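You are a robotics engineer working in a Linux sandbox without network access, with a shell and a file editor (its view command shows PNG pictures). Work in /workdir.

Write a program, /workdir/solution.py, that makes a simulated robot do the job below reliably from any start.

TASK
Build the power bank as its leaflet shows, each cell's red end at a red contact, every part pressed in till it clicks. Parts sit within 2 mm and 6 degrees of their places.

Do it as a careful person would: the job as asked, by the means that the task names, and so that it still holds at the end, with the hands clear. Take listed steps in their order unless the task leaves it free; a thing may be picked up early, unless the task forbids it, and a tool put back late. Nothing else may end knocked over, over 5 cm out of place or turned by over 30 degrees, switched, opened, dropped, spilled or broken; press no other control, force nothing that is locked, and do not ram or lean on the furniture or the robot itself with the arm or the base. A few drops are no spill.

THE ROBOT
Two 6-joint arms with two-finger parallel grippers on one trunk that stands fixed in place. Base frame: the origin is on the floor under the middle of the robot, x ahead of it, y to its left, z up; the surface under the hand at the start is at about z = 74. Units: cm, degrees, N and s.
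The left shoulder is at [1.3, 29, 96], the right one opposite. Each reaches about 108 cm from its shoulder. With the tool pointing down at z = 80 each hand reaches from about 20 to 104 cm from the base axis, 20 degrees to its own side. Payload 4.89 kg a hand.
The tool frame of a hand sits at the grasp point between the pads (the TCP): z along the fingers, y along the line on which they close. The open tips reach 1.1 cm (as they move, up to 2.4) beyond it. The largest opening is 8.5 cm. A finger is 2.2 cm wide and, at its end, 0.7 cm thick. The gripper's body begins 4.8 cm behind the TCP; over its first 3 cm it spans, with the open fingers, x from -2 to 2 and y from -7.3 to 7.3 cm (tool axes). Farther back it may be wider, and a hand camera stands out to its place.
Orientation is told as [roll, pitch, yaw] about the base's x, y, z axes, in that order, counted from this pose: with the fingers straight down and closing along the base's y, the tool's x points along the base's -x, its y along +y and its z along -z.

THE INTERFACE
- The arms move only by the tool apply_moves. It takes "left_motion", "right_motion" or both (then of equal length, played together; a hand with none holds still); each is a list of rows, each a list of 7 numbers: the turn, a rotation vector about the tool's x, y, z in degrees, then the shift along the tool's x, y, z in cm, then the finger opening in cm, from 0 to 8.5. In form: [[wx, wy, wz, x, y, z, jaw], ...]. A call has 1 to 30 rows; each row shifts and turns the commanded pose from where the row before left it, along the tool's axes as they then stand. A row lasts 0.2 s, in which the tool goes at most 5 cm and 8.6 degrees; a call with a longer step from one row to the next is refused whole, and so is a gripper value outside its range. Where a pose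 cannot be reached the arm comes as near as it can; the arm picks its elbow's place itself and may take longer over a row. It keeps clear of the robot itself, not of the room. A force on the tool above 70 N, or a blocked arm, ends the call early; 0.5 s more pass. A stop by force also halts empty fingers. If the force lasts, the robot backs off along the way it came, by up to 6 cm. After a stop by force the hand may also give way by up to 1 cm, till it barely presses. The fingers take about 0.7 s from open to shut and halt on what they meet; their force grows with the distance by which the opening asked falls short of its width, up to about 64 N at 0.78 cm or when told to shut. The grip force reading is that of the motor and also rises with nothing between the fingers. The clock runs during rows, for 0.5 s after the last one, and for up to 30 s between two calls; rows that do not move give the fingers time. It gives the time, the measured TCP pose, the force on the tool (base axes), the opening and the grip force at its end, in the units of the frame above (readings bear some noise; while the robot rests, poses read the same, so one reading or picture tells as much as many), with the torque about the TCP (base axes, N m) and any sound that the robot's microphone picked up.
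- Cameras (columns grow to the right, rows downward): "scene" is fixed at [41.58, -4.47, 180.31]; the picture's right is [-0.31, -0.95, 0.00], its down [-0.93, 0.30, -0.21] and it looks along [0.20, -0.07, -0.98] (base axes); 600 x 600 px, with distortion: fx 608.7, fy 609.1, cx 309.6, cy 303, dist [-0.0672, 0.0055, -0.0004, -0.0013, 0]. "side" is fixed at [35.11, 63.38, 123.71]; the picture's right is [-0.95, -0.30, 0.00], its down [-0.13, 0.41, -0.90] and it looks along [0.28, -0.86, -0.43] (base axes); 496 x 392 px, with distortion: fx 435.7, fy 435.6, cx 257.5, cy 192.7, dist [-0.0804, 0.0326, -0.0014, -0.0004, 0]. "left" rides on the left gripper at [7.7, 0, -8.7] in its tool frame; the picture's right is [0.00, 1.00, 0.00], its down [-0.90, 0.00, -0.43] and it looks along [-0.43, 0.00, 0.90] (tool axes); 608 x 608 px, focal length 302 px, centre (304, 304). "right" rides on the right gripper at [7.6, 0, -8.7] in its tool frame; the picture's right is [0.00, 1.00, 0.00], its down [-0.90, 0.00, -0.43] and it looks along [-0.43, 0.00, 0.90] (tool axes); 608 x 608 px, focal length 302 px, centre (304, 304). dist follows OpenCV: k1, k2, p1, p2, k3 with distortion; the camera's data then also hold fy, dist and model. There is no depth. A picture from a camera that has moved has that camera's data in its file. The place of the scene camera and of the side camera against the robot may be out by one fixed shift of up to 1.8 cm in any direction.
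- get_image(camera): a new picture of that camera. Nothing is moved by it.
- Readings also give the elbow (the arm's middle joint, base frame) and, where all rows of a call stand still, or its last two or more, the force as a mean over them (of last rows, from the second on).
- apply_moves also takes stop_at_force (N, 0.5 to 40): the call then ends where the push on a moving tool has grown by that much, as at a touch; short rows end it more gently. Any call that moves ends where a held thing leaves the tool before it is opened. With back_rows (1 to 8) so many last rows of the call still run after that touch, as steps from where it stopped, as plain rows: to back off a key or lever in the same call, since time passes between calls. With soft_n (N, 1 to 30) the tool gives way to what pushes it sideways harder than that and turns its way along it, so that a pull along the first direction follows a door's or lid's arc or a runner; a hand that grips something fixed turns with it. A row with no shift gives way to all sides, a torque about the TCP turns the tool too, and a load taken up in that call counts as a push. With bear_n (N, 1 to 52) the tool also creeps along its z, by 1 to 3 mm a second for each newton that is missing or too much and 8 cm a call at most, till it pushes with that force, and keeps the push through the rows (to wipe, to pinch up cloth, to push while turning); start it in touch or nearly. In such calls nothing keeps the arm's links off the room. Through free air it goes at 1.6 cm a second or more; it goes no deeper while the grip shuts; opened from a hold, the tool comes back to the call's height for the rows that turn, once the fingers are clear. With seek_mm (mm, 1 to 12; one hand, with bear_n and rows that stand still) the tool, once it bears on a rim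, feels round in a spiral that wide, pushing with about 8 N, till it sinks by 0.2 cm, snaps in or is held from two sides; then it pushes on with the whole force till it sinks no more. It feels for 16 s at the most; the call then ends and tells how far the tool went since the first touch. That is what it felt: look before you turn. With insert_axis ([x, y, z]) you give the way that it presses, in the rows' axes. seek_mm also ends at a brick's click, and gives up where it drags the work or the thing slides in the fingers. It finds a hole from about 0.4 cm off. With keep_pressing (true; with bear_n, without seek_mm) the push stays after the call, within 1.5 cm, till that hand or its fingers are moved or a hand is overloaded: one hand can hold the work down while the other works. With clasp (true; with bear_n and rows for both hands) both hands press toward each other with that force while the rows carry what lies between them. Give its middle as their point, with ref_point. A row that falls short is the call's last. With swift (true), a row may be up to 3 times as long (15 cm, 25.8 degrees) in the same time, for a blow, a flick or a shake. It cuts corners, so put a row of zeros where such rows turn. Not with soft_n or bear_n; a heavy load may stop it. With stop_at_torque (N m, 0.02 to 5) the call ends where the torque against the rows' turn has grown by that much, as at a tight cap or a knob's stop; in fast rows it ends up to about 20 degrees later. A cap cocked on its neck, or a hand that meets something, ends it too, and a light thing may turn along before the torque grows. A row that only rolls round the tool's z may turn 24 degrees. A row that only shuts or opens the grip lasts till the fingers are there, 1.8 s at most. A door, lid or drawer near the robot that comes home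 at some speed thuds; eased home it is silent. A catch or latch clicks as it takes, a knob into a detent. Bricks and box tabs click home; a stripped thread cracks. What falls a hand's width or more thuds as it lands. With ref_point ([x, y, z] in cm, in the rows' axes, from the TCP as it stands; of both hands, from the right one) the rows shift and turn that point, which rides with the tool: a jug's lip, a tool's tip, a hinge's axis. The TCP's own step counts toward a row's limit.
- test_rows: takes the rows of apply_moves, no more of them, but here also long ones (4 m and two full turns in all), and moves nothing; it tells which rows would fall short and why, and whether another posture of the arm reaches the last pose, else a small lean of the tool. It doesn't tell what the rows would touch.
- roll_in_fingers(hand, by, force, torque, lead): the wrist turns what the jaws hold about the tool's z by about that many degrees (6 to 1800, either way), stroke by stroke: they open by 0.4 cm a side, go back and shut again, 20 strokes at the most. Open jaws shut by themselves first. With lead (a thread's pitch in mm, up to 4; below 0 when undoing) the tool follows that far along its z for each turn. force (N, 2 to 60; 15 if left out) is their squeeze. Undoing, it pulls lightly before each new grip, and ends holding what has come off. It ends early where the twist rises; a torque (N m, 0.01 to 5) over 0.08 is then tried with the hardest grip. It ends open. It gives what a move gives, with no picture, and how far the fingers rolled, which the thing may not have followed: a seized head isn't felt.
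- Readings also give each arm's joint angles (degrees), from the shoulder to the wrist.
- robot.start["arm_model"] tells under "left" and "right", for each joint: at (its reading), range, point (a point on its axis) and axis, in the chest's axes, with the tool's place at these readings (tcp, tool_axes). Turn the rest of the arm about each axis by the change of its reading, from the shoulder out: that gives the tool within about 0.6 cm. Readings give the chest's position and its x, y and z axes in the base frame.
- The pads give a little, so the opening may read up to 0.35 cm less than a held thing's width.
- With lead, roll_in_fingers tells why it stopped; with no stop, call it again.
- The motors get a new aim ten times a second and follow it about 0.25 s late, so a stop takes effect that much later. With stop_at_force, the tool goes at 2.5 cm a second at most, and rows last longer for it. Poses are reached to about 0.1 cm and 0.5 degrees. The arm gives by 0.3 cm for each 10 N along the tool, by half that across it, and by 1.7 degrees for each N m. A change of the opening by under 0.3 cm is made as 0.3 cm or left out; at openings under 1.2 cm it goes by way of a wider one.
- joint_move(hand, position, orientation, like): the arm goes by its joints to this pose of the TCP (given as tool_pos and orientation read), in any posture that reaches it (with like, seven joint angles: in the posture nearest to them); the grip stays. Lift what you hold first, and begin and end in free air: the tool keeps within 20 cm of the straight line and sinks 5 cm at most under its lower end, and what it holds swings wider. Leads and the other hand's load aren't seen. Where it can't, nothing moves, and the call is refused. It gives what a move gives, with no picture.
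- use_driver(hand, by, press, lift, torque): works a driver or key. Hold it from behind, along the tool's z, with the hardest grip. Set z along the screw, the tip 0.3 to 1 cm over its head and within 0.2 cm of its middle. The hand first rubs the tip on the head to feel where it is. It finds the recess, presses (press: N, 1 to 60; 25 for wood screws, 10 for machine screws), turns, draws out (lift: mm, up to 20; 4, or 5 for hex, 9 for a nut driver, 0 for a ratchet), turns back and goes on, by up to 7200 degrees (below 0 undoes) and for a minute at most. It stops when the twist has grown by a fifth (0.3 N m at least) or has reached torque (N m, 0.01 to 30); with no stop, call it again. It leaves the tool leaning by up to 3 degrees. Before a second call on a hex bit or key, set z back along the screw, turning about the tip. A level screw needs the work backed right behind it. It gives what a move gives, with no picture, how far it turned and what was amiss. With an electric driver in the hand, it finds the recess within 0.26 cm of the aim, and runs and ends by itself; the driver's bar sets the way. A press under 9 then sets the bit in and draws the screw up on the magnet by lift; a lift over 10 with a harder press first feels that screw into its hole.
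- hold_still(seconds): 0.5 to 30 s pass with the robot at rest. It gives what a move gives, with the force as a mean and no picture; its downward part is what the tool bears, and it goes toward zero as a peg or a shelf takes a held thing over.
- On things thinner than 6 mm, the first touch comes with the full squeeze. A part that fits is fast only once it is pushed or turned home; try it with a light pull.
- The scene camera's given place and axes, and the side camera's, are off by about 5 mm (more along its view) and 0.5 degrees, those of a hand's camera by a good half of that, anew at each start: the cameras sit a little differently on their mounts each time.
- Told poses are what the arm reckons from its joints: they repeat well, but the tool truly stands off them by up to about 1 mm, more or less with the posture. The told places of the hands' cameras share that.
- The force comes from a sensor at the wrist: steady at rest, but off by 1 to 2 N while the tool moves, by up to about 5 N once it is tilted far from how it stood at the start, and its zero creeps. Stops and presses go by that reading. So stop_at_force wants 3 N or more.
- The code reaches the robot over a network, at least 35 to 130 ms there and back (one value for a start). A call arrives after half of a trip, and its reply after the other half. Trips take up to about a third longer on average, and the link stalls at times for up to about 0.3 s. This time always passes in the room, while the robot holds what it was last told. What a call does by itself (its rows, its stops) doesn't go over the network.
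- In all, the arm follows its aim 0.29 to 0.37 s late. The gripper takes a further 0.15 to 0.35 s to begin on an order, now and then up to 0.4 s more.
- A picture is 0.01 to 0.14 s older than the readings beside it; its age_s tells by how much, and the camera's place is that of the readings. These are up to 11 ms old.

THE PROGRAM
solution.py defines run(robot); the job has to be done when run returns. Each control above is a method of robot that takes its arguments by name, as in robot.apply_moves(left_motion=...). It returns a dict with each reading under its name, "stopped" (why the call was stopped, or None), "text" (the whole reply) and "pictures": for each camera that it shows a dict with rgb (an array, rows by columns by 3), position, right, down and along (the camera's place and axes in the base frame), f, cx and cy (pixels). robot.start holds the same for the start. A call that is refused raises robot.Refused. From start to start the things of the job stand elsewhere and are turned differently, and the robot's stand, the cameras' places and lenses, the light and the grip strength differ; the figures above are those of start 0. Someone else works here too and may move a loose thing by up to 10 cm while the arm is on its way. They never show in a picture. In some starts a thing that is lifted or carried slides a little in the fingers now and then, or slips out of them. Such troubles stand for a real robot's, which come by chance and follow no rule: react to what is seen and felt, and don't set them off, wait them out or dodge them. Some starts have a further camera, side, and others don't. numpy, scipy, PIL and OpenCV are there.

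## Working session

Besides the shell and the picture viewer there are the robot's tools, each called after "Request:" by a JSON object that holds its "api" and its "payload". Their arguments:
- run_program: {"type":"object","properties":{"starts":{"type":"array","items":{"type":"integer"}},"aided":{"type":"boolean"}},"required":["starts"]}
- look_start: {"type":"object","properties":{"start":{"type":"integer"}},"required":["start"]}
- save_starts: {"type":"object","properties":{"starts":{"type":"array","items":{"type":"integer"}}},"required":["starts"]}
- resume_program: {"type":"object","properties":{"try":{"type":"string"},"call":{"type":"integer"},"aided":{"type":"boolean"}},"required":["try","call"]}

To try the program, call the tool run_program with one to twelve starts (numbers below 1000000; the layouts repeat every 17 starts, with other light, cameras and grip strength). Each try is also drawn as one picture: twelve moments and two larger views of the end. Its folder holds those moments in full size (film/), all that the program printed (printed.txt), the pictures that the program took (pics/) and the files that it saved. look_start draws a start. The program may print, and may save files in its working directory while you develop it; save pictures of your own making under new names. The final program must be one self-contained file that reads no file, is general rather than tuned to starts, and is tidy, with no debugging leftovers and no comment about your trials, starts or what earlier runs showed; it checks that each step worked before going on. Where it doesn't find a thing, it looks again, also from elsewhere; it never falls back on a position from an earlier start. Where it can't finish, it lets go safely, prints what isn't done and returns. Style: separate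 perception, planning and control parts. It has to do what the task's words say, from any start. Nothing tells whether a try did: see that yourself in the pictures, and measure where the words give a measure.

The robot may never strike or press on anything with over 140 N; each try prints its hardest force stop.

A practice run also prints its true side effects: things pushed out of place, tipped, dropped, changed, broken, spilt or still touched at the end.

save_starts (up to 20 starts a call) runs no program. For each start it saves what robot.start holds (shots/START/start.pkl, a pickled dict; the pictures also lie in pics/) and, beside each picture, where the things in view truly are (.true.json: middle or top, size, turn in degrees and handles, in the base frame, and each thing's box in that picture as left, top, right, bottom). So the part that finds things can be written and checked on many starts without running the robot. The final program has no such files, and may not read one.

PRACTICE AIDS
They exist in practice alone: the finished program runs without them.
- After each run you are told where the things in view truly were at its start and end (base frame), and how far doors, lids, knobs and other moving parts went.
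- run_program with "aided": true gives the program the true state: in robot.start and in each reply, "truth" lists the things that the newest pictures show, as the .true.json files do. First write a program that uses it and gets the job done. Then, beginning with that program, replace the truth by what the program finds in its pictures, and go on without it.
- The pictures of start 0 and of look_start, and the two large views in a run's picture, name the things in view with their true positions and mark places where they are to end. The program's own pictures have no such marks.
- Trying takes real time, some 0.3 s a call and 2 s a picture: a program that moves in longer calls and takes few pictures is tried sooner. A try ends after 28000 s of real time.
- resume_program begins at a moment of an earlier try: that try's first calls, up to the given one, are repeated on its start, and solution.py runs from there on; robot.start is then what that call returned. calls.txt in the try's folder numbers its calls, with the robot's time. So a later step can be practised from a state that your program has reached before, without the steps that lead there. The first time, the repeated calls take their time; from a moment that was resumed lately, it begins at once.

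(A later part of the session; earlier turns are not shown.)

Request:
{"api": "run_program", "payload": {"starts": [110,111,112,113,114,115,116,117,118,119,120,121], "aided": true}}

```text
start 110: the program ran to its end; ended at 801 s after 591 calls; force stops 0; side effects: none; picture: runs/037_start110/film.png
truly, at the start (base frame, cm): white bottom shell middle [51.3, -16.4, 74.7], turned -135.0 degrees; grey middle shell middle [46.1, -36.0, 75.2], turned -45.0 degrees; torch module middle [74.5, -7.3, 75.7], turned -98.0 degrees; green control board middle [77.3, -12.7, 75.8], turned -84.0 degrees; charge display middle [80.1, -7.3, 75.7], turned -80.0 degrees; red blade fuse middle [80.1, -17.7, 75.4], turned -90.0 degrees; red blade fuse middle [74.5, -17.7, 75.4], turned -90.0 degrees; teal top cover middle [68.7, -40.6, 74.6], turned 62.0 degrees; smoked window pane middle [80.1, -24.3, 75.4], turned -97.0 degrees; orange power button middle [63.3, -27.2, 74.6], turned -19.0 degrees; green lithium cell middle [50.1, 9.1, 74.9], turned 3.0 degrees; green lithium cell middle [66.7, 11.7, 75.4], turned 90.0 degrees; green lithium cell middle [72.4, 20.7, 74.9], turned 155.0 degrees; green lithium cell middle [84.7, 13.9, 74.9], turned -10.0 degrees; green lithium cell middle [58.3, 6.6, 75.3], turned -175.0 degrees; green lithium cell middle [66.7, 2.3, 75.4], turned -90.0 degrees
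truly, at the end (base frame, cm): white bottom shell middle [48.8, -9.6, 74.7], turned -93.0 degrees; grey middle shell middle [48.8, -9.6, 76.4], turned -93.0 degrees; torch module middle [48.5, -16.9, 74.7], turned -93.0 degrees; green control board middle [48.4, -17.1, 76.9], turned -94.0 degrees; charge display middle [47.8, -17.1, 77.6], turned -93.0 degrees; teal top cover middle [48.8, -9.6, 78.0], turned -93.0 degrees; smoked window pane middle [47.8, -17.1, 78.6], turned -93.0 degrees; orange power button middle [49.9, -17.2, 78.6], turned 53.0 degrees; green lithium cell middle [47.6, -11.0, 75.2], turned -93.0 degrees; green lithium cell middle [47.6, -11.0, 77.3], turned -93.0 degrees; green lithium cell middle [47.9, -3.9, 77.3], turned -92.0 degrees; green lithium cell middle [50.2, -4.0, 77.3], turned -93.0 degrees; green lithium cell middle [47.9, -3.9, 75.1], turned -93.0 degrees; green lithium cell middle [49.8, -11.1, 75.2], turned -93.0 degrees; green lithium cell middle [50.2, -4.0, 75.2], turned -93.0 degrees; green lithium cell middle [49.8, -11.1, 77.3], turned -92.0 degrees
[591] The power bank is built; every part clicked in.

start 111: the program ran to its end; ended at 871 s after 637 calls; force stops 0; side effects: none; picture: runs/037_start111/film.png
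truly, at the start (base frame, cm): white bottom shell middle [51.2, -12.0, 74.7], turned -82.0 degrees; grey middle shell middle [51.4, -41.8, 75.2], turned -119.0 degrees; torch module middle [71.8, -15.1, 75.7], turned -91.0 degrees; green control board middle [75.2, -20.2, 75.8], turned -77.0 degrees; charge display middle [77.4, -14.5, 75.7], turned -73.0 degrees; red blade fuse middle [78.6, -24.8, 75.4], turned -83.0 degrees; red blade fuse middle [73.0, -25.4, 75.4], turned -83.0 degrees; teal top cover middle [71.0, -49.4, 74.6], turned -174.0 degrees; smoked window pane middle [79.4, -31.3, 75.4], turned -90.0 degrees; orange power button middle [65.9, -6.2, 74.6], turned 176.0 degrees; green lithium cell middle [46.2, 6.8, 74.9], turned 34.0 degrees; green lithium cell middle [66.2, 19.7, 75.1], turned -94.0 degrees; green lithium cell middle [70.9, 11.7, 75.4], turned -90.0 degrees; green lithium cell middle [75.1, 11.7, 75.4], turned -90.0 degrees; green lithium cell middle [54.1, 6.3, 74.9], turned -78.0 degrees; green lithium cell middle [66.7, 2.3, 75.4], turned -90.0 degrees
truly, at the end (base frame, cm): white bottom shell middle [54.0, -11.9, 74.7], turned -90.0 degrees; grey middle shell middle [54.0, -11.9, 76.4], turned -90.0 degrees; torch module middle [54.0, -19.2, 74.7], turned -91.0 degrees; green control board middle [54.0, -19.4, 76.9], turned -90.0 degrees; charge display middle [53.4, -19.4, 77.6], turned -90.0 degrees; red blade fuse middle [53.1, -17.4, 77.2], turned -90.0 degrees; teal top cover middle [54.0, -11.9, 78.0], turned -90.0 degrees; smoked window pane middle [53.4, -19.4, 78.6], turned -91.0 degrees; orange power button middle [55.5, -19.4, 78.6], turned 35.0 degrees; green lithium cell middle [52.9, -6.2, 75.2], turned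 -90.0 degrees; green lithium cell middle [55.2, -6.2, 77.3], turned -90.0 degrees; green lithium cell middle [55.1, -13.3, 77.3], turned -90.0 degrees; green lithium cell middle [52.9, -6.2, 77.3], turned -91.0 degrees; green lithium cell middle [52.9, -13.3, 75.2], turned -90.0 degrees; green lithium cell middle [55.1, -13.3, 75.2], turned -90.0 degrees; green lithium cell middle [52.9, -13.3, 77.3], turned -91.0 degrees
[637] The power bank is built; every part clicked in.

start 112: the program ran to its end; ended at 755 s after 583 calls; force stops 0; side effects: none; picture: runs/037_start112/film.png
truly, at the start (base frame, cm): white bottom shell middle [56.2, -26.5, 74.7], turned -88.0 degrees; grey middle shell middle [47.3, -29.1, 75.2], turned 102.0 degrees; torch module middle [67.7, -8.7, 75.7], turned -95.0 degrees; green control board middle [70.8, -14.0, 75.8], turned -81.0 degrees; charge display middle [73.3, -8.4, 75.7], turned -77.0 degrees; red blade fuse middle [73.8, -18.8, 75.4], turned -87.0 degrees; red blade fuse middle [68.3, -19.1, 75.4], turned -87.0 degrees; teal top cover middle [78.3, -46.8, 74.6], turned -5.0 degrees; smoked window pane middle [74.2, -25.4, 75.4], turned -94.0 degrees; orange power button middle [79.3, -19.3, 74.6], turned -102.0 degrees; green lithium cell middle [50.1, 3.3, 74.9], turned -37.0 degrees; green lithium cell middle [59.7, 13.9, 75.4], turned -104.0 degrees; green lithium cell middle [65.9, 11.7, 75.4], turned -90.0 degrees; green lithium cell middle [79.8, 11.2, 74.9], turned 75.0 degrees; green lithium cell middle [48.8, -5.6, 74.9], turned -15.0 degrees; green lithium cell middle [61.7, 2.3, 75.4], turned -90.0 degrees
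truly, at the end (base frame, cm): white bottom shell middle [37.8, -0.1, 74.7], turned -90.0 degrees; grey middle shell middle [37.8, -0.1, 76.4], turned -90.0 degrees; torch module middle [37.7, -7.4, 74.7], turned -90.0 degrees; green control board middle [37.7, -7.6, 76.9], turned -91.0 degrees; charge display middle [37.1, -7.6, 77.6], turned -90.0 degrees; teal top cover middle [37.8, -0.1, 78.0], turned -90.0 degrees; smoked window pane middle [37.1, -7.6, 78.6], turned -90.0 degrees; orange power button middle [39.2, -7.6, 78.6], turned 38.0 degrees; green lithium cell middle [38.9, -1.5, 75.2], turned -91.0 degrees; green lithium cell middle [36.7, 5.6, 75.2], turned -91.0 degrees; green lithium cell middle [36.6, -1.5, 77.3], turned -91.0 degrees; green lithium cell middle [38.9, 5.6, 77.3], turned -91.0 degrees; green lithium cell middle [36.6, -1.5, 75.2], turned -91.0 degrees; green lithium cell middle [38.9, 5.6, 75.2], turned -91.0 degrees; green lithium cell middle [38.9, -1.5, 77.3], turned -91.0 degrees; green lithium cell middle [36.7, 5.6, 77.3], turned -90.0 degrees
[583] The power bank is built; every part clicked in.

start 113: the program ran to its end; ended at 888 s after 671 calls; force stops 0; side effects: none; picture: runs/037_start113/film.png
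truly, at the start (base frame, cm): white bottom shell middle [43.8, -21.6, 74.7], turned -29.0 degrees; grey middle shell middle [54.9, -43.3, 75.2], turned 104.0 degrees; torch module middle [69.5, -7.3, 75.7], turned -98.0 degrees; green control board middle [72.3, -12.7, 75.8], turned -84.0 degrees; charge display middle [75.1, -7.3, 75.7], turned -80.0 degrees; red blade fuse middle [75.1, -17.7, 75.4], turned -90.0 degrees; red blade fuse middle [69.5, -17.7, 75.4], turned -90.0 degrees; teal top cover middle [70.2, -46.4, 74.6], turned 62.0 degrees; smoked window pane middle [75.1, -24.3, 75.4], turned -97.0 degrees; orange power button middle [57.5, -10.7, 74.6], turned -142.0 degrees; green lithium cell middle [56.0, 8.4, 75.4], turned 171.0 degrees; green lithium cell middle [62.7, 20.8, 74.9], turned -23.0 degrees; green lithium cell middle [65.9, 11.7, 75.4], turned -90.0 degrees; green lithium cell middle [68.2, 19.1, 75.2], turned -114.0 degrees; green lithium cell middle [40.7, -0.8, 74.9], turned 96.0 degrees; green lithium cell middle [61.7, 2.3, 75.4], turned -90.0 degrees
truly, at the end (base frame, cm): white bottom shell middle [50.1, -7.8, 74.7], turned -91.0 degrees; grey middle shell middle [50.1, -7.8, 76.4], turned -91.0 degrees; torch module middle [50.0, -15.1, 74.7], turned -91.0 degrees; green control board middle [50.0, -15.3, 76.9], turned -91.0 degrees; charge display middle [49.4, -15.3, 77.6], turned -91.0 degrees; red blade fuse middle [50.9, -13.3, 77.2], turned -90.0 degrees; red blade fuse middle [49.1, -13.3, 77.2], turned -90.0 degrees; teal top cover middle [50.1, -7.8, 78.0], turned -91.0 degrees; smoked window pane middle [49.4, -15.3, 78.6], turned -91.0 degrees; orange power button middle [51.5, -15.3, 78.6], turned -13.0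 degrees; green lithium cell middle [49.0, -2.1, 75.2], turned -91.0 degrees; green lithium cell middle [49.0, -2.1, 77.2], turned -91.0 degrees; green lithium cell middle [51.2, -9.2, 77.3], turned -91.0 degrees; green lithium cell middle [51.3, -2.1, 77.3], turned -91.0 degrees; green lithium cell middle [48.9, -9.2, 75.1], turned -91.0 degrees; green lithium cell middle [51.2, -9.2, 75.2], turned -91.0 degrees
[671] The power bank is built; every part clicked in.

start 114: the program ran to its end; ended at 762 s after 577 calls; force stops 0; side effects: none; picture: runs/037_start114/film.png
truly, at the start (base frame, cm): white bottom shell middle [47.1, -24.7, 74.7], turned -180.0 degrees; grey middle shell middle [44.5, -48.3, 75.2], turned 74.0 degrees; torch module middle [69.7, -18.4, 75.7], turned -93.0 degrees; green control board middle [73.0, -23.6, 75.8], turned -79.0 degrees; charge display middle [75.2, -17.9, 75.7], turned -75.0 degrees; red blade fuse middle [76.2, -28.3, 75.4], turned -85.0 degrees; red blade fuse middle [70.6, -28.8, 75.4], turned -85.0 degrees; teal top cover middle [71.8, -54.8, 74.6], turned -87.0 degrees; smoked window pane middle [76.8, -34.9, 75.4], turned -92.0 degrees; orange power button middle [54.2, -13.2, 74.6], turned 3.0 degrees; green lithium cell middle [52.6, 13.2, 74.9], turned 9.0 degrees; green lithium cell middle [62.7, 2.5, 75.4], turned 89.0 degrees; green lithium cell middle [67.0, 6.7, 75.4], turned -92.0 degrees; green lithium cell middle [79.6, 3.7, 74.9], turned 50.0 degrees; green lithium cell middle [58.3, -6.8, 75.4], turned 89.0 degrees; green lithium cell middle [62.5, -6.9, 75.4], turned -91.0 degrees
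truly, at the end (base frame, cm): white bottom shell middle [45.1, -3.7, 74.7], turned -91.0 degrees; grey middle shell middle [45.1, -3.7, 76.4], turned -91.0 degrees; torch module middle [45.0, -11.0, 74.7], turned -91.0 degrees; green control board middle [45.0, -11.2, 76.9], turned -91.0 degrees; charge display middle [44.4, -11.2, 77.6], turned -91.0 degrees; teal top cover middle [45.1, -3.7, 78.0], turned -91.0 degrees; smoked window pane middle [44.4, -11.2, 78.6], turned -91.0 degrees; orange power button middle [46.5, -11.2, 78.6], turned 45.0 degrees; green lithium cell middle [44.0, 2.0, 75.2], turned -91.0 degrees; green lithium cell middle [43.9, -5.1, 77.3], turned -91.0 degrees; green lithium cell middle [46.2, 2.0, 75.2], turned -90.0 degrees; green lithium cell middle [46.3, 2.0, 77.2], turned -91.0 degrees; green lithium cell middle [43.9, -5.1, 75.2], turned -91.0 degrees; green lithium cell middle [46.2, -5.1, 75.2], turned -91.0 degrees; green lithium cell middle [44.0, 2.0, 77.3], turned -90.0 degrees; green lithium cell middle [46.2, -5.1, 77.3], turned -91.0 degrees
[577] The power bank is built; every part clicked in.

start 115: the program ran to its end; ended at 756 s after 582 calls; force stops 0; side effects: none; picture: runs/037_start115/film.png
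truly, at the start (base frame, cm): white bottom shell middle [44.3, 11.1, 74.7], turned -97.0 degrees; grey middle shell middle [43.7, -38.6, 75.2], turned -48.0 degrees; torch module middle [74.5, -7.3, 75.7], turned -98.0 degrees; green control board middle [77.3, -12.7, 75.8], turned -84.0 degrees; charge display middle [80.1, -7.3, 75.7], turned -80.0 degrees; red blade fuse middle [74.5, -17.7, 75.4], turned -90.0 degrees; teal top cover middle [77.7, -42.6, 74.6], turned 77.0 degrees; smoked window pane middle [80.1, -24.3, 75.4], turned -97.0 degrees; orange power button middle [62.4, -29.5, 74.6], turned 88.0 degrees; green lithium cell middle [62.5, 11.7, 75.4], turned -90.0 degrees; green lithium cell middle [66.7, 11.7, 75.4], turned 90.0 degrees; green lithium cell middle [70.9, 11.7, 75.4], turned -90.0 degrees; green lithium cell middle [75.1, 11.7, 75.4], turned -90.0 degrees; green lithium cell middle [62.4, 0.4, 75.5], turned -75.0 degrees; green lithium cell middle [66.7, 2.3, 75.4], turned -90.0 degrees; green lithium cell middle [70.9, 2.3, 75.4], turned 90.0 degrees
truly, at the end (base frame, cm): white bottom shell middle [40.6, -3.0, 74.7], turned -92.0 degrees; grey middle shell middle [40.6, -3.0, 76.4], turned -92.0 degrees; torch module middle [40.4, -10.3, 74.7], turned -92.0 degrees; green control board middle [40.4, -10.4, 76.9], turned -92.0 degrees; charge display middle [39.8, -10.4, 77.6], turned -92.0 degrees; teal top cover middle [40.6, -3.0, 78.0], turned -92.0 degrees; smoked window pane middle [39.8, -10.4, 78.6], turned -92.0 degrees; orange power button middle [41.9, -10.5, 78.6], turned 52.0 degrees; green lithium cell middle [39.7, 2.8, 75.2], turned -91.0 degrees; green lithium cell middle [39.5, -4.3, 77.3], turned -92.0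 degrees; green lithium cell middle [41.9, 2.7, 75.2], turned -91.0 degrees; green lithium cell middle [39.7, 2.8, 77.3], turned -92.0 degrees; green lithium cell middle [39.5, -4.3, 75.2], turned -91.0 degrees; green lithium cell middle [41.7, -4.4, 75.2], turned -92.0 degrees; green lithium cell middle [41.7, -4.4, 77.3], turned -92.0 degrees; green lithium cell middle [41.9, 2.7, 77.3], turned -92.0 degrees
[582] The power bank is built; every part clicked in.

start 116: the program ran to its end; ended at 1152 s after 787 calls; force stops 0; side effects: none; picture: runs/037_start116/film.png
truly, at the start (base frame, cm): white bottom shell middle [56.2, -14.9, 74.7], turned 175.0 degrees; grey middle shell middle [59.7, -45.2, 75.2], turned -144.0 degrees; torch module middle [80.6, -9.2, 75.7], turned -95.0 degrees; green control board middle [83.7, -14.5, 75.8], turned -81.0 degrees; charge display middle [86.2, -8.9, 75.7], turned -77.0 degrees; red blade fuse middle [86.8, -19.3, 75.4], turned -87.0 degrees; red blade fuse middle [81.2, -19.6, 75.4], turned -87.0 degrees; teal top cover middle [83.3, -43.3, 74.6], turned 64.0 degrees; smoked window pane middle [87.1, -25.9, 75.4], turned -94.0 degrees; orange power button middle [71.9, -16.0, 74.6], turned -126.0 degrees; green lithium cell middle [69.7, 10.8, 75.4], turned 176.0 degrees; green lithium cell middle [65.5, 18.9, 74.9], turned -171.0 degrees; green lithium cell middle [79.3, 11.6, 75.4], turned 11.0 degrees; green lithium cell middle [88.4, 8.8, 74.9], turned 76.0 degrees; green lithium cell middle [65.5, -0.3, 75.4], turned -97.0 degrees; green lithium cell middle [71.7, 2.3, 75.4], turned -90.0 degrees
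truly, at the end (base frame, cm): white bottom shell middle [44.5, -16.4, 74.7], turned -92.0 degrees; grey middle shell middle [44.5, -16.4, 76.4], turned -92.0 degrees; torch module middle [44.2, -23.7, 74.7], turned -92.0 degrees; green control board middle [44.2, -23.9, 76.9], turned -92.0 degrees; charge display middle [43.6, -23.9, 77.6], turned -92.0 degrees; teal top cover middle [44.5, -16.4, 78.0], turned -92.0 degrees; smoked window pane middle [43.6, -23.9, 78.6], turned -92.0 degrees; orange power button middle [45.7, -24.0, 78.6], turned -133.0 degrees; green lithium cell middle [43.3, -17.8, 77.2], turned -93.0 degrees; green lithium cell middle [43.6, -10.7, 75.1], turned -92.0 degrees; green lithium cell middle [43.6, -10.7, 77.2], turned -93.0 degrees; green lithium cell middle [45.8, -10.8, 77.2], turned -92.0 degrees; green lithium cell middle [43.3, -17.8, 75.1], turned -92.0 degrees; green lithium cell middle [45.6, -17.9, 75.2], turned -92.0 degrees; green lithium cell middle [45.8, -10.8, 75.1], turned -93.0 degrees; green lithium cell middle [45.6, -17.9, 77.3], turned -92.0 degrees
[787] The power bank is built; every part clicked in.

start 117: the program ran to its end; ended at 1038 s after 703 calls; force stops 0; side effects: none; picture: runs/037_start117/film.png
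truly, at the start (base frame, cm): white bottom shell middle [59.1, -22.4, 74.7], turned -21.0 degrees; grey middle shell middle [49.8, -46.7, 75.2], turned -84.0 degrees; torch module middle [74.5, -17.3, 75.7], turned -98.0 degrees; green control board middle [77.3, -22.7, 75.8], turned -84.0 degrees; charge display middle [80.1, -17.3, 75.7], turned -80.0 degrees; red blade fuse middle [80.1, -27.7, 75.4], turned -90.0 degrees; red blade fuse middle [74.5, -27.7, 75.4], turned -90.0 degrees; teal top cover middle [63.7, -54.6, 74.6], turned -78.0 degrees; smoked window pane middle [80.1, -34.3, 75.4], turned -97.0 degrees; orange power button middle [82.8, -10.8, 74.6], turned -76.0 degrees; green lithium cell middle [59.3, 2.0, 75.4], turned 0.0 degrees; green lithium cell middle [66.7, 1.7, 75.4], turned 90.0 degrees; green lithium cell middle [70.9, 1.7, 75.4], turned -90.0 degrees; green lithium cell middle [83.2, 3.8, 74.9], turned 148.0 degrees; green lithium cell middle [62.5, -7.7, 75.4], turned 90.0 degrees; green lithium cell middle [66.7, -7.7, 75.4], turned -90.0 degrees
truly, at the end (base frame, cm): white bottom shell middle [45.1, -9.8, 74.7], turned -91.0 degrees; grey middle shell middle [45.1, -9.8, 76.4], turned -91.0 degrees; torch module middle [45.0, -17.1, 74.7], turned -91.0 degrees; green control board middle [45.0, -17.3, 76.9], turned -89.0 degrees; charge display middle [44.4, -17.3, 77.6], turned -91.0 degrees; red blade fuse middle [46.0, -15.3, 77.2], turned -90.0 degrees; red blade fuse middle [44.2, -15.3, 77.2], turned -91.0 degrees; teal top cover middle [45.1, -9.8, 78.0], turned -91.0 degrees; smoked window pane middle [44.4, -17.2, 78.6], turned -91.0 degrees; orange power button middle [46.5, -17.3, 78.6], turned 94.0 degrees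; green lithium cell middle [44.1, -4.1, 75.1], turned -91.0 degrees; green lithium cell middle [44.0, -11.2, 77.3], turned -90.0 degrees; green lithium cell middle [46.3, -4.1, 75.2], turned -91.0 degrees; green lithium cell middle [46.3, -4.1, 77.3], turned -91.0 degrees; green lithium cell middle [44.0, -11.2, 75.2], turned -91.0 degrees; green lithium cell middle [46.2, -11.2, 75.2], turned -91.0 degrees
[703] The power bank is built; every part clicked in.

start 118: the program ran to its end; ended at 792 s after 617 calls; force stops 0; side effects: none; picture: runs/037_start118/film.png
truly, at the start (base frame, cm): white bottom shell middle [49.9, -23.0, 74.7], turned 163.0 degrees; grey middle shell middle [55.5, -40.6, 75.2], turned -86.0 degrees; torch module middle [70.0, -17.9, 75.7], turned -104.0 degrees; green control board middle [72.2, -23.6, 75.8], turned -90.0 degrees; charge display middle [75.6, -18.5, 75.7], turned -86.0 degrees; red blade fuse middle [74.4, -28.9, 75.4], turned -96.0 degrees; red blade fuse middle [68.9, -28.3, 75.4], turned -96.0 degrees; teal top cover middle [71.0, -52.1, 74.6], turned -9.0 degrees; smoked window pane middle [73.7, -35.4, 75.4], turned -103.0 degrees; orange power button middle [44.2, -44.8, 74.6], turned -22.0 degrees; green lithium cell middle [48.6, 14.1, 74.9], turned 16.0 degrees; green lithium cell middle [61.7, 6.7, 75.4], turned 90.0 degrees; green lithium cell middle [65.9, 6.7, 75.4], turned -90.0 degrees; green lithium cell middle [79.8, 9.9, 74.9], turned -108.0 degrees; green lithium cell middle [57.5, -2.7, 75.4], turned 90.0 degrees; green lithium cell middle [61.7, -2.7, 75.4], turned -90.0 degrees
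truly, at the end (base frame, cm): white bottom shell middle [44.9, -10.6, 74.7], turned -91.0 degrees; grey middle shell middle [44.9, -10.6, 76.4], turned -91.0 degrees; torch module middle [44.7, -17.9, 74.7], turned -92.0 degrees; green control board middle [44.7, -18.1, 76.9], turned -91.0 degrees; charge display middle [44.1, -18.1, 77.6], turned -92.0 degrees; red blade fuse middle [43.9, -16.1, 77.2], turned -92.0 degrees; teal top cover middle [44.9, -10.6, 78.0], turned -91.0 degrees; smoked window pane middle [44.1, -18.1, 78.6], turned -92.0 degrees; orange power button middle [46.2, -18.1, 78.6], turned -31.0 degrees; green lithium cell middle [43.9, -4.9, 75.2], turned -92.0 degrees; green lithium cell middle [45.9, -12.0, 77.3], turned -92.0 degrees; green lithium cell middle [46.1, -4.9, 75.2], turned -91.0 degrees; green lithium cell middle [46.1, -4.9, 77.3], turned -91.0 degrees; green lithium cell middle [43.7, -12.0, 75.2], turned -92.0 degrees; green lithium cell middle [45.9, -12.0, 75.1], turned -91.0 degrees; green lithium cell middle [43.7, -12.0, 77.3], turned -92.0 degrees
[617] The power bank is built; every part clicked in.

start 119: the program ran to its end; ended at 842 s after 622 calls; force stops 0; side effects: none; picture: runs/037_start119/film.png
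truly, at the start (base frame, cm): white bottom shell middle [50.9, -24.0, 74.7], turned 169.0 degrees; grey middle shell middle [59.6, -43.4, 75.2], turned 94.0 degrees; torch module middle [76.2, -12.6, 75.7], turned -96.0 degrees; green control board middle [79.3, -17.9, 75.8], turned -82.0 degrees; charge display middle [81.8, -12.4, 75.7], turned -78.0 degrees; red blade fuse middle [82.3, -22.7, 75.4], turned -88.0 degrees; red blade fuse middle [76.7, -23.0, 75.4], turned -88.0 degrees; teal top cover middle [75.8, -47.6, 74.6], turned 69.0 degrees; smoked window pane middle [82.5, -29.3, 75.4], turned -95.0 degrees; orange power button middle [76.1, -4.4, 74.6], turned -1.0 degrees; green lithium cell middle [54.3, -2.0, 74.9], turned -118.0 degrees; green lithium cell middle [72.3, 16.5, 75.4], turned 84.0 degrees; green lithium cell middle [76.5, 16.1, 75.4], turned -96.0 degrees; green lithium cell middle [80.7, 15.7, 75.4], turned -96.0 degrees; green lithium cell middle [60.1, -8.5, 74.9], turned -105.0 degrees; green lithium cell middle [71.3, 7.2, 75.4], turned -96.0 degrees
truly, at the end (base frame, cm): white bottom shell middle [45.0, -10.3, 74.7], turned -91.0 degrees; grey middle shell middle [45.0, -10.3, 76.4], turned -91.0 degrees; torch module middle [44.9, -17.6, 74.7], turned -91.0 degrees; green control board middle [44.9, -17.8, 76.9], turned -91.0 degrees; charge display middle [44.3, -17.8, 77.6], turned -91.0 degrees; teal top cover middle [45.0, -10.3, 78.0], turned -91.0 degrees; smoked window pane middle [44.3, -17.8, 78.6], turned -91.0 degrees; orange power button middle [46.4, -17.8, 78.6], turned -168.0 degrees; green lithium cell middle [43.8, -11.7, 75.2], turned -90.0 degrees; green lithium cell middle [46.1, -11.7, 77.3],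 turned -90.0 degrees; green lithium cell middle [43.9, -4.6, 77.3], turned -90.0 degrees; green lithium cell middle [46.1, -4.6, 77.2], turned -91.0 degrees; green lithium cell middle [46.1, -11.7, 75.2], turned -90.0 degrees; green lithium cell middle [43.9, -4.6, 75.2], turned -91.0 degrees; green lithium cell middle [43.8, -11.7, 77.3], turned -91.0 degrees; green lithium cell middle [46.1, -4.6, 75.2], turned -91.0 degrees
[622] The power bank is built; every part clicked in.

start 120: the program ran to its end; ended at 918 s after 685 calls; force stops 0; side effects: none; picture: runs/037_start120/film.png
truly, at the start (base frame, cm): white bottom shell middle [65.4, -24.6, 74.7], turned -96.0 degrees; grey middle shell middle [47.6, -29.1, 75.2], turned -20.0 degrees; torch module middle [74.6, -8.3, 75.7], turned -98.0 degrees; green control board middle [77.4, -13.7, 75.8], turned -84.0 degrees; charge display middle [80.2, -8.3, 75.7], turned -80.0 degrees; red blade fuse middle [80.2, -18.7, 75.4], turned -90.0 degrees; red blade fuse middle [74.6, -18.7, 75.4], turned -90.0 degrees; teal top cover middle [75.4, -45.3, 74.6], turned -105.0 degrees; smoked window pane middle [80.1, -25.3, 75.4], turned -97.0 degrees; orange power button middle [55.5, -9.4, 74.6], turned 68.0 degrees; green lithium cell middle [43.9, 10.4, 74.9], turned 18.0 degrees; green lithium cell middle [67.0, 21.7, 74.9], turned -41.0 degrees; green lithium cell middle [70.9, 11.7, 75.4], turned -90.0 degrees; green lithium cell middle [75.1, 11.7, 75.4], turned -90.0 degrees; green lithium cell middle [54.3, 9.5, 74.9], turned -15.0 degrees; green lithium cell middle [66.7, 2.3, 75.4], turned -90.0 degrees
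truly, at the end (base frame, cm): white bottom shell middle [45.6, -9.4, 74.7], turned -90.0 degrees; grey middle shell middle [45.6, -9.4, 76.4], turned -90.0 degrees; torch module middle [45.6, -16.7, 74.7], turned -91.0 degrees; green control board middle [45.6, -16.8, 76.9], turned -90.0 degrees; charge display middle [45.0, -16.8, 77.6], turned -90.0 degrees; teal top cover middle [45.6, -9.4, 78.0], turned -90.0 degrees; smoked window pane middle [45.0, -16.8, 78.6], turned -90.0 degrees; orange power button middle [47.1, -16.9, 78.6], turned 86.0 degrees; green lithium cell middle [44.5, -10.8, 75.2], turned -90.0 degrees; green lithium cell middle [44.5, -3.7, 77.2], turned -90.0 degrees; green lithium cell middle [46.7, -3.7, 75.2], turned -90.0 degrees; green lithium cell middle [46.7, -10.8, 77.3], turned -90.0 degrees; green lithium cell middle [44.5, -3.7, 75.2], turned -90.0 degrees; green lithium cell middle [46.7, -10.8, 75.2], turned -90.0 degrees; green lithium cell middle [44.5, -10.8, 77.3], turned -90.0 degrees; green lithium cell middle [46.7, -3.7, 77.2], turned -90.0 degrees
[685] The power bank is built; every part clicked in.

start 121: the program ran to its end; ended at 952 s after 679 calls; force stops 0; side effects: none; picture: runs/037_start121/film.png
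truly, at the start (base frame, cm): white bottom shell middle [58.7, -12.6, 74.7], turned 138.0 degrees; grey middle shell middle [50.9, -36.8, 75.2], turned -145.0 degrees; torch module middle [79.5, -7.3, 75.7], turned -98.0 degrees; green control board middle [82.3, -12.7, 75.8], turned -84.0 degrees; charge display middle [85.1, -7.3, 75.7], turned -80.0 degrees; red blade fuse middle [85.1, -17.7, 75.4], turned -90.0 degrees; red blade fuse middle [79.5, -17.7, 75.4], turned -90.0 degrees; teal top cover middle [75.2, -41.1, 74.6], turned 76.0 degrees; smoked window pane middle [85.1, -24.3, 75.4], turned -97.0 degrees; orange power button middle [72.6, -16.1, 74.6], turned 127.0 degrees; green lithium cell middle [50.3, 7.4, 74.9], turned -45.0 degrees; green lithium cell middle [71.7, 11.7, 75.4], turned 90.0 degrees; green lithium cell middle [72.6, 21.0, 74.9], turned 14.0 degrees; green lithium cell middle [80.1, 11.7, 75.4], turned -90.0 degrees; green lithium cell middle [57.7, -1.8, 74.9], turned -1.0 degrees; green lithium cell middle [71.7, 2.3, 75.4], turned -90.0 degrees
truly, at the end (base frame, cm): white bottom shell middle [41.7, -3.9, 74.7], turned -92.0 degrees; grey middle shell middle [41.7, -3.9, 76.4], turned -92.0 degrees; torch module middle [41.4, -11.2, 74.7], turned -92.0 degrees; green control board middle [41.4, -11.4, 76.9], turned -92.0 degrees; charge display middle [40.8, -11.3, 77.6], turned -92.0 degrees; red blade fuse middle [42.4, -9.4, 77.2], turned -92.0 degrees; red blade fuse middle [40.6, -9.4, 77.2], turned -92.0 degrees; teal top cover middle [41.7, -3.9, 78.0], turned -92.0 degrees; smoked window pane middle [40.8, -11.3, 78.6], turned -92.0 degrees; orange power button middle [42.9, -11.4, 78.6], turned 153.0 degrees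; green lithium cell middle [40.5, -5.2, 75.2], turned -92.0 degrees; green lithium cell middle [43.0, 1.8, 75.2], turned -92.0 degrees; green lithium cell middle [40.8, 1.8, 77.3], turned -92.0 degrees; green lithium cell middle [43.0, 1.8, 77.3], turned -92.0 degrees; green lithium cell middle [42.7, -5.3, 75.2], turned -92.0 degrees; green lithium cell middle [40.8, 1.8, 75.2], turned -92.0 degrees
[679] The power bank is built; every part clicked in.
```

```bash
cd /workdir; python3 tmp/ev2.py 037 | cut -c1-420; df -h /workdir | tail -1
```

```text
== 037_start110
 5 grey middle shell [216-272]: 243:"grey middle shell does not enter its seat" 
== 037_start111
 3 cell [156-247]: 176:"cell lies aslant in its bay" 193:F1.0(55.1,-6.3,75.9)t0/178e2.4 202:aside0 F1.1(45.8,-7.2,75.)t0/178e7.1 
== 037_start112
== 037_start113
 6 cell [252-314]: 271:"cell lies aslant in its bay" 288:F1.2(49.1,-9.1,78.)t4/12e2.9 
 9 cell [375-469]: 395:"cell lies aslant in its bay" 412:F1.1(51.3,-2.,78.1)t0/168e0.1 421:aside0 F1.1(60.5,-22.5,74.9)t0/169e0.1 
== 037_start114
== 037_start115
== 037_start116
 2 cell [124-166]: 140:F1.3(59.7,21.,74.9)t0/74e0.0 
 6 cell [270-334]: 291:"cell lies aslant in its bay" 308:F1.3(43.8,-11.2,78.)t5/123e0.1 
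 7 cell [334-431]: 357:"cell lies aslant in its bay" 374:F1.0(46.,-11.3,78.)t8/15e0.0 383:aside0 F1.1(55.4,-9.5,74.9)t0/11e0.1 
 9 cell [463-554]: 482:"cell lies aslant in its bay" 499:F1.0(46.,-4.1,77.9)t5/6e0.1 508:aside0 510:SLIP F1.1(55.6,-10.4,74.9)t0/11e0.0 
== 037_start117
 8 cell [303-418]: 311:SLIP 329:F1.0(49.9,-17.,74.9)t0/0e6.8 333:aside0 F1.2(53.5,-9.6,74.9)t0/0e7.5 374:"cell lies aslant in its bay" F1.1(44.,-4.3,77.9)t4/11e2.8 
 10 control board [450-499]: 458:SLIP 476:F1.8(68.9,-21.5,74.6)t0/0e0.1 
 16 power button [659--1]: 676:"power button does not enter its seat" 
== 037_start118
 8 cell [307-370]: 326:"cell lies aslant in its bay" 343:F1.1(43.8,-4.7,78.1)t5/5e0.1 
 14 top cover [519-562]: 554:"top cover does not enter its seat" 
== 037_start119
 13 display [448-516]: 490:survey 
 14 top cover [516-567]: 528:F1.7(67.6,-48.3,74.6)t0/0e0.1 
== 037_start120
 14 top cover [496-631]: 578:"top cover has not clicked in" 595:F1.7(45.5,-9.3,78.)t0/0e0.1 
== 037_start121
 2 cell [125-228]: 151:"cell lies aslant in its bay" 168:F1.0(40.8,1.7,75.9)t0/6e0.1 185:"cell lies aslant in its bay" F1.0(40.8,1.7,75.9)t7/15e0.0 
 6 cell [320-383]: 340:"cell lies aslant in its bay" 357:F1.1(40.8,-5.4,78.)t0/7e2.8 
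/dev/vda        252G  9.2G   73G  12% /
```

```bash
cd /workdir && sed -n 330,640p dev/p2_perception.py
```

```text
        eye.correction = frame(z=depth)
        sightings = [(view, lock_on(view, WHITE, rough, (), 1.2, 4), ()) for view in views]
        pose, support = measure(WHITE, sightings, rough, STANDING, MOUNTED)
        fits.append((min(support), eye.correction, levelled(pose)))
    _, eye.correction, pose = max(fits, key=lambda fit: fit[0])
    return pose


def button_at_rest(pose, views, table):
    """The button stands on its stem or its face, or on the table lies on its rim, with or without the stem's help.

    Its outline hardly tells which end is up, but only its face is evenly lit.
    """
    cap, tilt = carry(pose, BUTTON.skin.core), tilt_of(pose)
    top = cap + np.concatenate([ring(radius, [0.3]) for radius in (0.1, 0.2, 0.3, 0.38)])
    shading = [view.read(view.colour("shine"), top).std() for view in views]
    if tilt < 45:
        tilt = 0 if min(shading) < 0.03 else 60 if np.median(shading) < 0.13 else 180
    elif tilt > 145 or cap[2] < table + 1.1:
        tilt = (60, 90, tilt, 180)[np.searchsorted((73, 110, 145), tilt)]
    return frame(*cap, np.degrees(np.arctan2(pose[1, 2], pose[0, 2])), tilt) @ frame(*-BUTTON.skin.core)


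def at_rest(part, pose, views, table):
    """A measured pose without the errors that the part's roundness and its way of lying rule out."""
    if part is CELL:
        pose = frame(*pose[:3, 3], yaw_of(pose), pitch_of(pose))
    if part is PANE and tilt_of(pose) > 90:
        pose = pose @ frame(z=PANE.top, roll=180)
    if part is BUTTON:
        pose = button_at_rest(pose, views, table)
    if tilt_of(pose) > 4:
        return pose
    height = pose[2, 3] - table
    rest = min(part.rests, key=lambda rest: abs(rest - height))
    near = -0.1 < height - rest < 0.3 if part is CELL else abs(height - rest) < 0.2 + 0.04 * part.half[0]
    return raised(levelled(pose), max(0.5 * (rest - height) * near, -part.bottom - height))


def fit_alone(view, part, rough, spread):
    """Measures a spotted part in the one view; returns its pose and the support."""
    pose = lock_on(view, part, rough, (), 0.7, min(30, 30 / part.half[0]) if len(part.turns) <= 2 else 0)
    pose, (support,) = measure(part, [(view, pose, ())], pose, spread)
    return pose, support


def sight(view, part, room, solids=(), tries=8):
    """The parts of one kind that a view shows lying level, as (quality, pose), best first."""
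    results, lies = [], [frame(z=room.table + rest) for rest in part.rests]
    for score, rough in spot(view, part, lies, lambda at: room.holds(at) & view.sees(at, solids))[:tries]:
        pose, support = fit_alone(view, part, rough, FLAT)
        results.append((score * support, pose))
    return distinct(results, np.add(part.half, 0.7))


def distinct(results, cluster):
    """The best of each cluster of sightings."""
    kept = []
    for quality, pose in sorted(results, key=lambda result: -result[0]):
        if all(np.any(np.abs(carry(inverse(other), pose[:3, 3])[:2]) > cluster) for _, other in kept):
            kept.append((quality, pose))
    return kept


def beside_cap(points, sight):
    """Which points of the button add to its outline along each line of sight: the cap's, and the stem's beside it."""
    crossing = points[:, :2] + (STEM - points[:, 2:]) * sight[:, None, :2] / (sight[:, None, 2:] + 1e-9)
    return (points[:, 2] >= STEM) | (np.linalg.norm(crossing, axis=-1) > BUTTON.half[0])


class Evidence:
    """What one view says for and against a part's colours, apart from where those are known to be anyway."""

    def __init__(self, view, part, known=(), solids=()):
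        self.view, self.part, self.skin, self.solids = view, part, part.skin, solids
        names, self.index = np.unique(part.skin.colours, return_inverse=True)
        self.layers = np.array([2 * view.colour(name) - 1 for name in names], np.float32)
        hand = [(None, carry(pose, lattice(*box.T))) for pose, box in view.hand_solids]
        for colour, points in [*known, *hand]:
            hull = cv2.convexHull(np.rint(np.clip(view.project(points), -2000, 2000)).astype(np.int32))
            for name, layer in zip(names, self.layers):
                if colour in (None, name):
                    mask = cv2.dilate(cv2.fillConvexPoly(np.zeros(layer.shape, np.uint8), hull, 1), None) > 0
                    layer[mask] = 0 if colour is None else np.minimum(layer[mask], 0)
        self.layers[:, [0, -1]] = self.layers[:, :, [0, -1]] = 0
        self.blurred = self.layers
        self.telling = [not name.startswith("not ") for name in names]

    def smooth(self, layer, size):
        return cv2.GaussianBlur(layer, (0, 0), size * self.view.focal / self.view.distance)

    def blur(self, size):
        self.blurred = np.array([self.smooth(layer, size) for layer in self.layers])

    def presence(self, places):
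        """How much the picture around these places looks like the part."""
        layer = np.maximum(self.layers[self.index[0]], 0.8 * self.layers[self.telling].max(0) - 0.2)
        seen = self.view.sees(places, self.solids)
        return np.where(seen, self.view.read(self.smooth(layer, 0.5 * self.skin.radius), places), -0.4)

    def judge(self, poses):
        """For each of these poses the area of the part that the picture bears out, and the area that it would show."""
        local = np.float32(inverse(self.view.camera) @ poses)
        spins, places = local[:, :3, :3].transpose(0, 2, 1), local[:, None, :3, 3]
        points = np.float32(self.skin.points) @ spins + places
        sight = -(spins @ places.transpose(0, 2, 1))[..., 0] / np.linalg.norm(places, axis=-1)
        shown = np.maximum(sight @ np.float32(self.skin.normals.T), 0) * (self.skin.colours != "any")
        if self.part is BUTTON:
            shown *= beside_cap(self.skin.points, sight)
        pixels = self.view.focal * points[..., :2] / points[..., 2:] + np.float32(self.view.centre + 0.5)
        pixels = np.clip(pixels, 0, np.float32(self.layers.shape[:0:-1]) - 1).astype(int)
        return np.sum(shown * self.blurred[self.index, pixels[..., 1], pixels[..., 0]], 1), shown.sum(1)


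def unlike(poses, core, count):
    """Of poses in their order of merit the first ones that differ in place or attitude."""
    middles, spins, kept = poses[:, :3, :3] @ core + poses[:, :3, 3], poses[:, :3, :3].reshape(-1, 9), []
    free = np.ones(len(poses), bool)
    while free.any() and len(kept) < count:
        kept.append(np.argmax(free))
        free &= (spins @ spins[kept[-1]] < 2.7) | (np.linalg.norm(middles - middles[kept[-1]], axis=1) > 1.2)
    return kept


def find_any_way(part, clues, middle, floor):
    """The pose of a part that lies in any way with its middle near this place, as (quality, pose).

    Many attitudes are tried, and ever fewer of them improved by chance steps that get ever smaller.
    """
    chance, skin = np.random.default_rng(0), part.skin
    poses = np.tile(np.eye(4), (1500, 1, 1))
    poses[:, :3, :3] = Rotation.random(len(poses), random_state=0).as_matrix()
    poses[:, :3, 3] = middle - poses[:, :3, :3] @ skin.core
    for step, count in zip(np.geomspace(0.2 * skin.radius + 0.1, 0.012, 18), np.geomspace(150, 1, 18)):
        for clue in clues:
            clue.blur(max(0.5 * step, 0.04))
        moves = np.tile(np.eye(4), (max(1, 2000 // len(poses)), 1, 1, 1)).repeat(len(poses), 1)
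        moves = moves.reshape(-1, 4, 4)
        turns = Rotation.from_rotvec(chance.normal(0, 0.6 * step / skin.radius, (len(moves), 3))).as_matrix()
        moves[:, :3, :3] = turns
        moves[:, :3, 3] = skin.core - turns @ skin.core + chance.normal(0, 0.5 * step, (len(moves), 3))
        moves[:len(poses)] = np.eye(4)
        poses = (poses @ moves.reshape(-1, len(poses), 4, 4)).reshape(-1, 4, 4)
        lowest = np.min(poses[:, 2, :3] @ skin.points.T, 1) + poses[:, 2, 3]
        poses[:, 2, 3] += np.maximum(floor - lowest, 0)
        proof, area = np.sum([clue.judge(poses) for clue in clues], 0)
        order = np.argsort(-proof)
        kept = order[unlike(poses[order], skin.core, count)]
        poses = poses[kept]
    return proof[kept[0]] / area[kept[0]], poses[0]


def likely_places(part, clues, near, radius, room, count=4):
    """The places around a point at which all the views look most like the part."""
    ticks = np.arange(-radius, radius, 0.3)
    places = lattice(ticks + near[0], ticks + near[1], room.table + np.arange(0.3, 6.5, 0.4))
    places = places[room.holds(places)]
    score = np.mean([clue.presence(places) for clue in clues], 0) - np.linalg.norm((places - near)[:, :2], axis=1) / 50
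    found = []
    while len(found) < count and score.max() > -0.7:
        found.append(places[np.argmax(score)])
        score[np.linalg.norm((places - found[-1]) * [1, 1, 0.4], axis=1) < part.skin.radius + 0.3] = -1
    return np.array(found)


def find_right_side_up(part, views, lies, allowed):
    """Poses, near one of these lies, that all the views bear out, as (quality, pose)."""
    def likeness(pose):
        return np.mean([np.prod([view.read(view.colour(colour), carry(pose, points)).mean()
                                 for colour, points in part.signature]) for view in views])

    spotted = [(likeness(rough), rough, view) for view in views for _, rough in spot(view, part, lies, allowed)[:300]]
    results = []
    for _, rough, view in sorted(spotted, key=lambda result: -result[0])[:14]:
        pose, _ = fit_alone(view, part, rough, FALLEN * [1, 1, 0.02, 1, 1, 1] if part.is_shell else FLAT)
        pose, support = follow(part, pose, views, FALLEN)
        results.append((np.mean(support) if min(support) > 0.4 else 0, pose))
    return [(quality, pose) for quality, pose in results if quality > 0.55]


def find_flat_pane(views, lies, radius, solids):
    """The pane mirrors the room, so it is told by its edges; unlike the empty window it hides the display's green."""
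    spotted = [result for lie in lies for result in spot_by_edges(views, PANE, lie, radius, solids)]
    return [(score, follow(PANE, rough, views, FLAT, lambda view: solids, 0.15, 3)[0])
            for score, rough in distinct(spotted, 1.5)
            if score > 0.65 and all(view.read(view.colour("green"), carry(rough, PANE.surface)).max() < 0.5 for view in views)]


def fit_any_way(part, clues, place, floor):
    """Measures a part that lies in any way at about this place, in the views that see it; returns (quality, pose)."""
    solids = clues[0].solids
    seeing = [clue for clue in clues if clue.view.sees(place[None] + (0, 0, 0.3), solids)[0]] or clues
    quality, rough = find_any_way(part, seeing, place, floor)
    quality *= np.sqrt(len(seeing) / len(clues))
    fits = [follow(part, rough @ frame(yaw=turn), [clue.view for clue in seeing], FALLEN, lambda view: solids, 0.4)
            for turn in ((0, 180) if len(part.turns) == 1 else (0,))]
    pose, support = max(fits, key=lambda fit: np.mean(fit[1]))
    return (1.5 * quality, pose) if np.median(support) > 0.6 else (quality * (0.3 if part is PANE else 1), rough)


def find_fallen(part, views, near, radius, room, lies, known, solids):
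    """Where the views seem to show a part that lies in any way around a point, as (quality, pose)."""
    def allowed(points):
        return room.holds(points) & (np.linalg.norm((points - near)[..., :2], axis=-1) < radius + part.half[0])

    if part is PANE:
        results = find_flat_pane(views, [frame(*near[:2]) @ lie for lie in lies], radius, solids)
    else:
        results = find_right_side_up(part, views, lies, allowed) if lies else []
    results = [(1 + quality, pose) for quality, pose in results if room.holds(pose[:3, 3])]
    if part.skin:
        clues = [Evidence(view, part, known(view), solids) for view in views]
        results += [fit_any_way(part, clues, place, room.table - 0.05)
                    for place in likely_places(part, clues, near, radius, room, 2 + int(radius / 5))]
    return [(quality, at_rest(part, pose, views, room.table)) for quality, pose in results if quality > 0.1]


def clutter(views, points):
    """The share of these points on the floor that no view shows to be free and on one surface with the rest."""
    def free(view):
        shine = view.read(view.colour("shine"), points)
        return view.read(view.colour("floor"), points) * ramp(abs(shine - np.median(shine)), 0.35, 0.25)

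    return 1 - np.max([free(view) for view in views], 0).mean()


class Room:
    """The table, the wall on its right, the leaflets that stand at its far side and where it is bare."""
    XS, YS = np.arange(25, 105, 0.5), np.arange(-85, 50, 0.5)
    LEAFLET_LEAN, LEAFLET_HEIGHT = 0.65, 27

    def __init__(self, table):
        self.table, self.wall = table, -85.0
        self.front = np.full(len(self.YS), self.XS[-1])
        self.bare = np.zeros((len(self.XS), len(self.YS)), bool)

    def plan_of(self, views, colour):
        """A map of one colour over the table, each place from the view that is most nearly above it."""
        places = lattice(self.XS, self.YS, self.table).reshape(len(self.XS), len(self.YS), 3)
        values, nearest = np.full(places.shape[:2], np.nan), np.full(places.shape[:2], np.inf)
        for view in views:
            distance = np.linalg.norm(places - view.camera[:3, 3], axis=-1)
            better = view.sees(places) & (distance < nearest)
            values[better], nearest[better] = view.read(view.colour(colour), places[better]), distance[better]
        return values

    def chart(self, views):
        self.bare = self.plan_of(views, "bare") > 0.5
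        self.find_wall(self.plan_of(views, "shine"))
        self.find_leaflets(self.plan_of(views, "paper") > 0.5)

    def is_bare(self, points):
        return self.bare[np.searchsorted(self.XS[:-1], points[:, 0]), np.searchsorted(self.YS[:-1], points[:, 1])]

    def mark(self, pose, box, bare):
        """Notes whether there is only the table under this solid."""
        local = carry(inverse(pose), lattice(self.XS, self.YS, self.table))[:, :2]
        self.bare[np.all((box[0, :2] < local) & (local < box[1, :2]), axis=1).reshape(self.bare.shape)] = bare

    def find_wall(self, shine):
        """The wall is lighter than the table, whose edge runs a little before it."""
        rise = shine[:, :-4] - shine[:, 4:]
        known = np.isfinite(rise)
        share = (rise > 0.1).sum(0) / np.maximum(known.sum(0), 40) * (self.YS[2:-2] < -45)
        if share.max() > 0.6:
            self.wall = self.YS[2:-2][share > 0.9 * share.max()].mean() + 0.25

    def find_leaflets(self, paper):
        """A leaflet stands up, so unlike a pale tray it seems to reach to the far end of the map."""
        paper[self.XS < 70] = False
        paper[:, self.YS < self.wall + 4] = False
        paper = cv2.morphologyEx(np.uint8(paper), cv2.MORPH_CLOSE, np.ones((3, 3), np.uint8))
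        _, labels, stats, _ = cv2.connectedComponentsWithStats(paper)
        far = self.XS[stats[:, cv2.CC_STAT_TOP] + stats[:, cv2.CC_STAT_HEIGHT] - 1] > 96
        sheets = (far & (stats[:, cv2.CC_STAT_AREA] > 100))[labels] & (labels > 0)
        front = np.where(sheets.any(0), self.XS[sheets.argmax(0)], self.XS[-1])
        self.front = maximum_filter1d(minimum_filter1d(front, 31), 25)

    def behind_leaflet(self, points, margin=0.0):
        height = points[..., 2] - self.table
        front = np.interp(points[..., 1], self.YS, self.front)
        return (points[..., 0] + margin > front + self.LEAFLET_LEAN * height) & (height < self.LEAFLET_HEIGHT)

    def by_the_wall(self, pose):
        return pose[1, 3] < self.wall + 22

    def holds(self, points):
        """Whether a loose part can lie at these points."""
        x, y = points[..., 0], points[..., 1]
        return (x > self.XS[0]) & (x < np.interp(y, self.YS, self.front) - 0.5) & (y > self.wall + 1) & (y < 45)


def inventory(views, wanted, room, fixed):
    """Rough poses of the wanted parts, given as {part: how many}, apart from the `fixed` solids.

    The kinds that are easiest to tell come first and are then left out of the search for the others.
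    """
    solids, found = list(fixed), {}
    for part in (COVER, WHITE, GREY, CELL, BOARD, TORCH, BUTTON, DISPLAY, FUSE, PANE):
        if wanted.get(part):
            results = [(quality * (0.75 + 0.25 * ramp(apart(view.camera, pose), 25, 8)), pose) for view in views
                       for quality, pose in sight(view, part, room, solids, 6 + 3 * wanted[part])]
            found[part] = [(quality, pose) for quality, pose in distinct(results, np.add(part.half, 0.7)) if quality > 0.15]
            solids += [(pose, part.box(0.3)) for quality, pose in found[part][:wanted[part]] if quality > 0.3]
    return found
```

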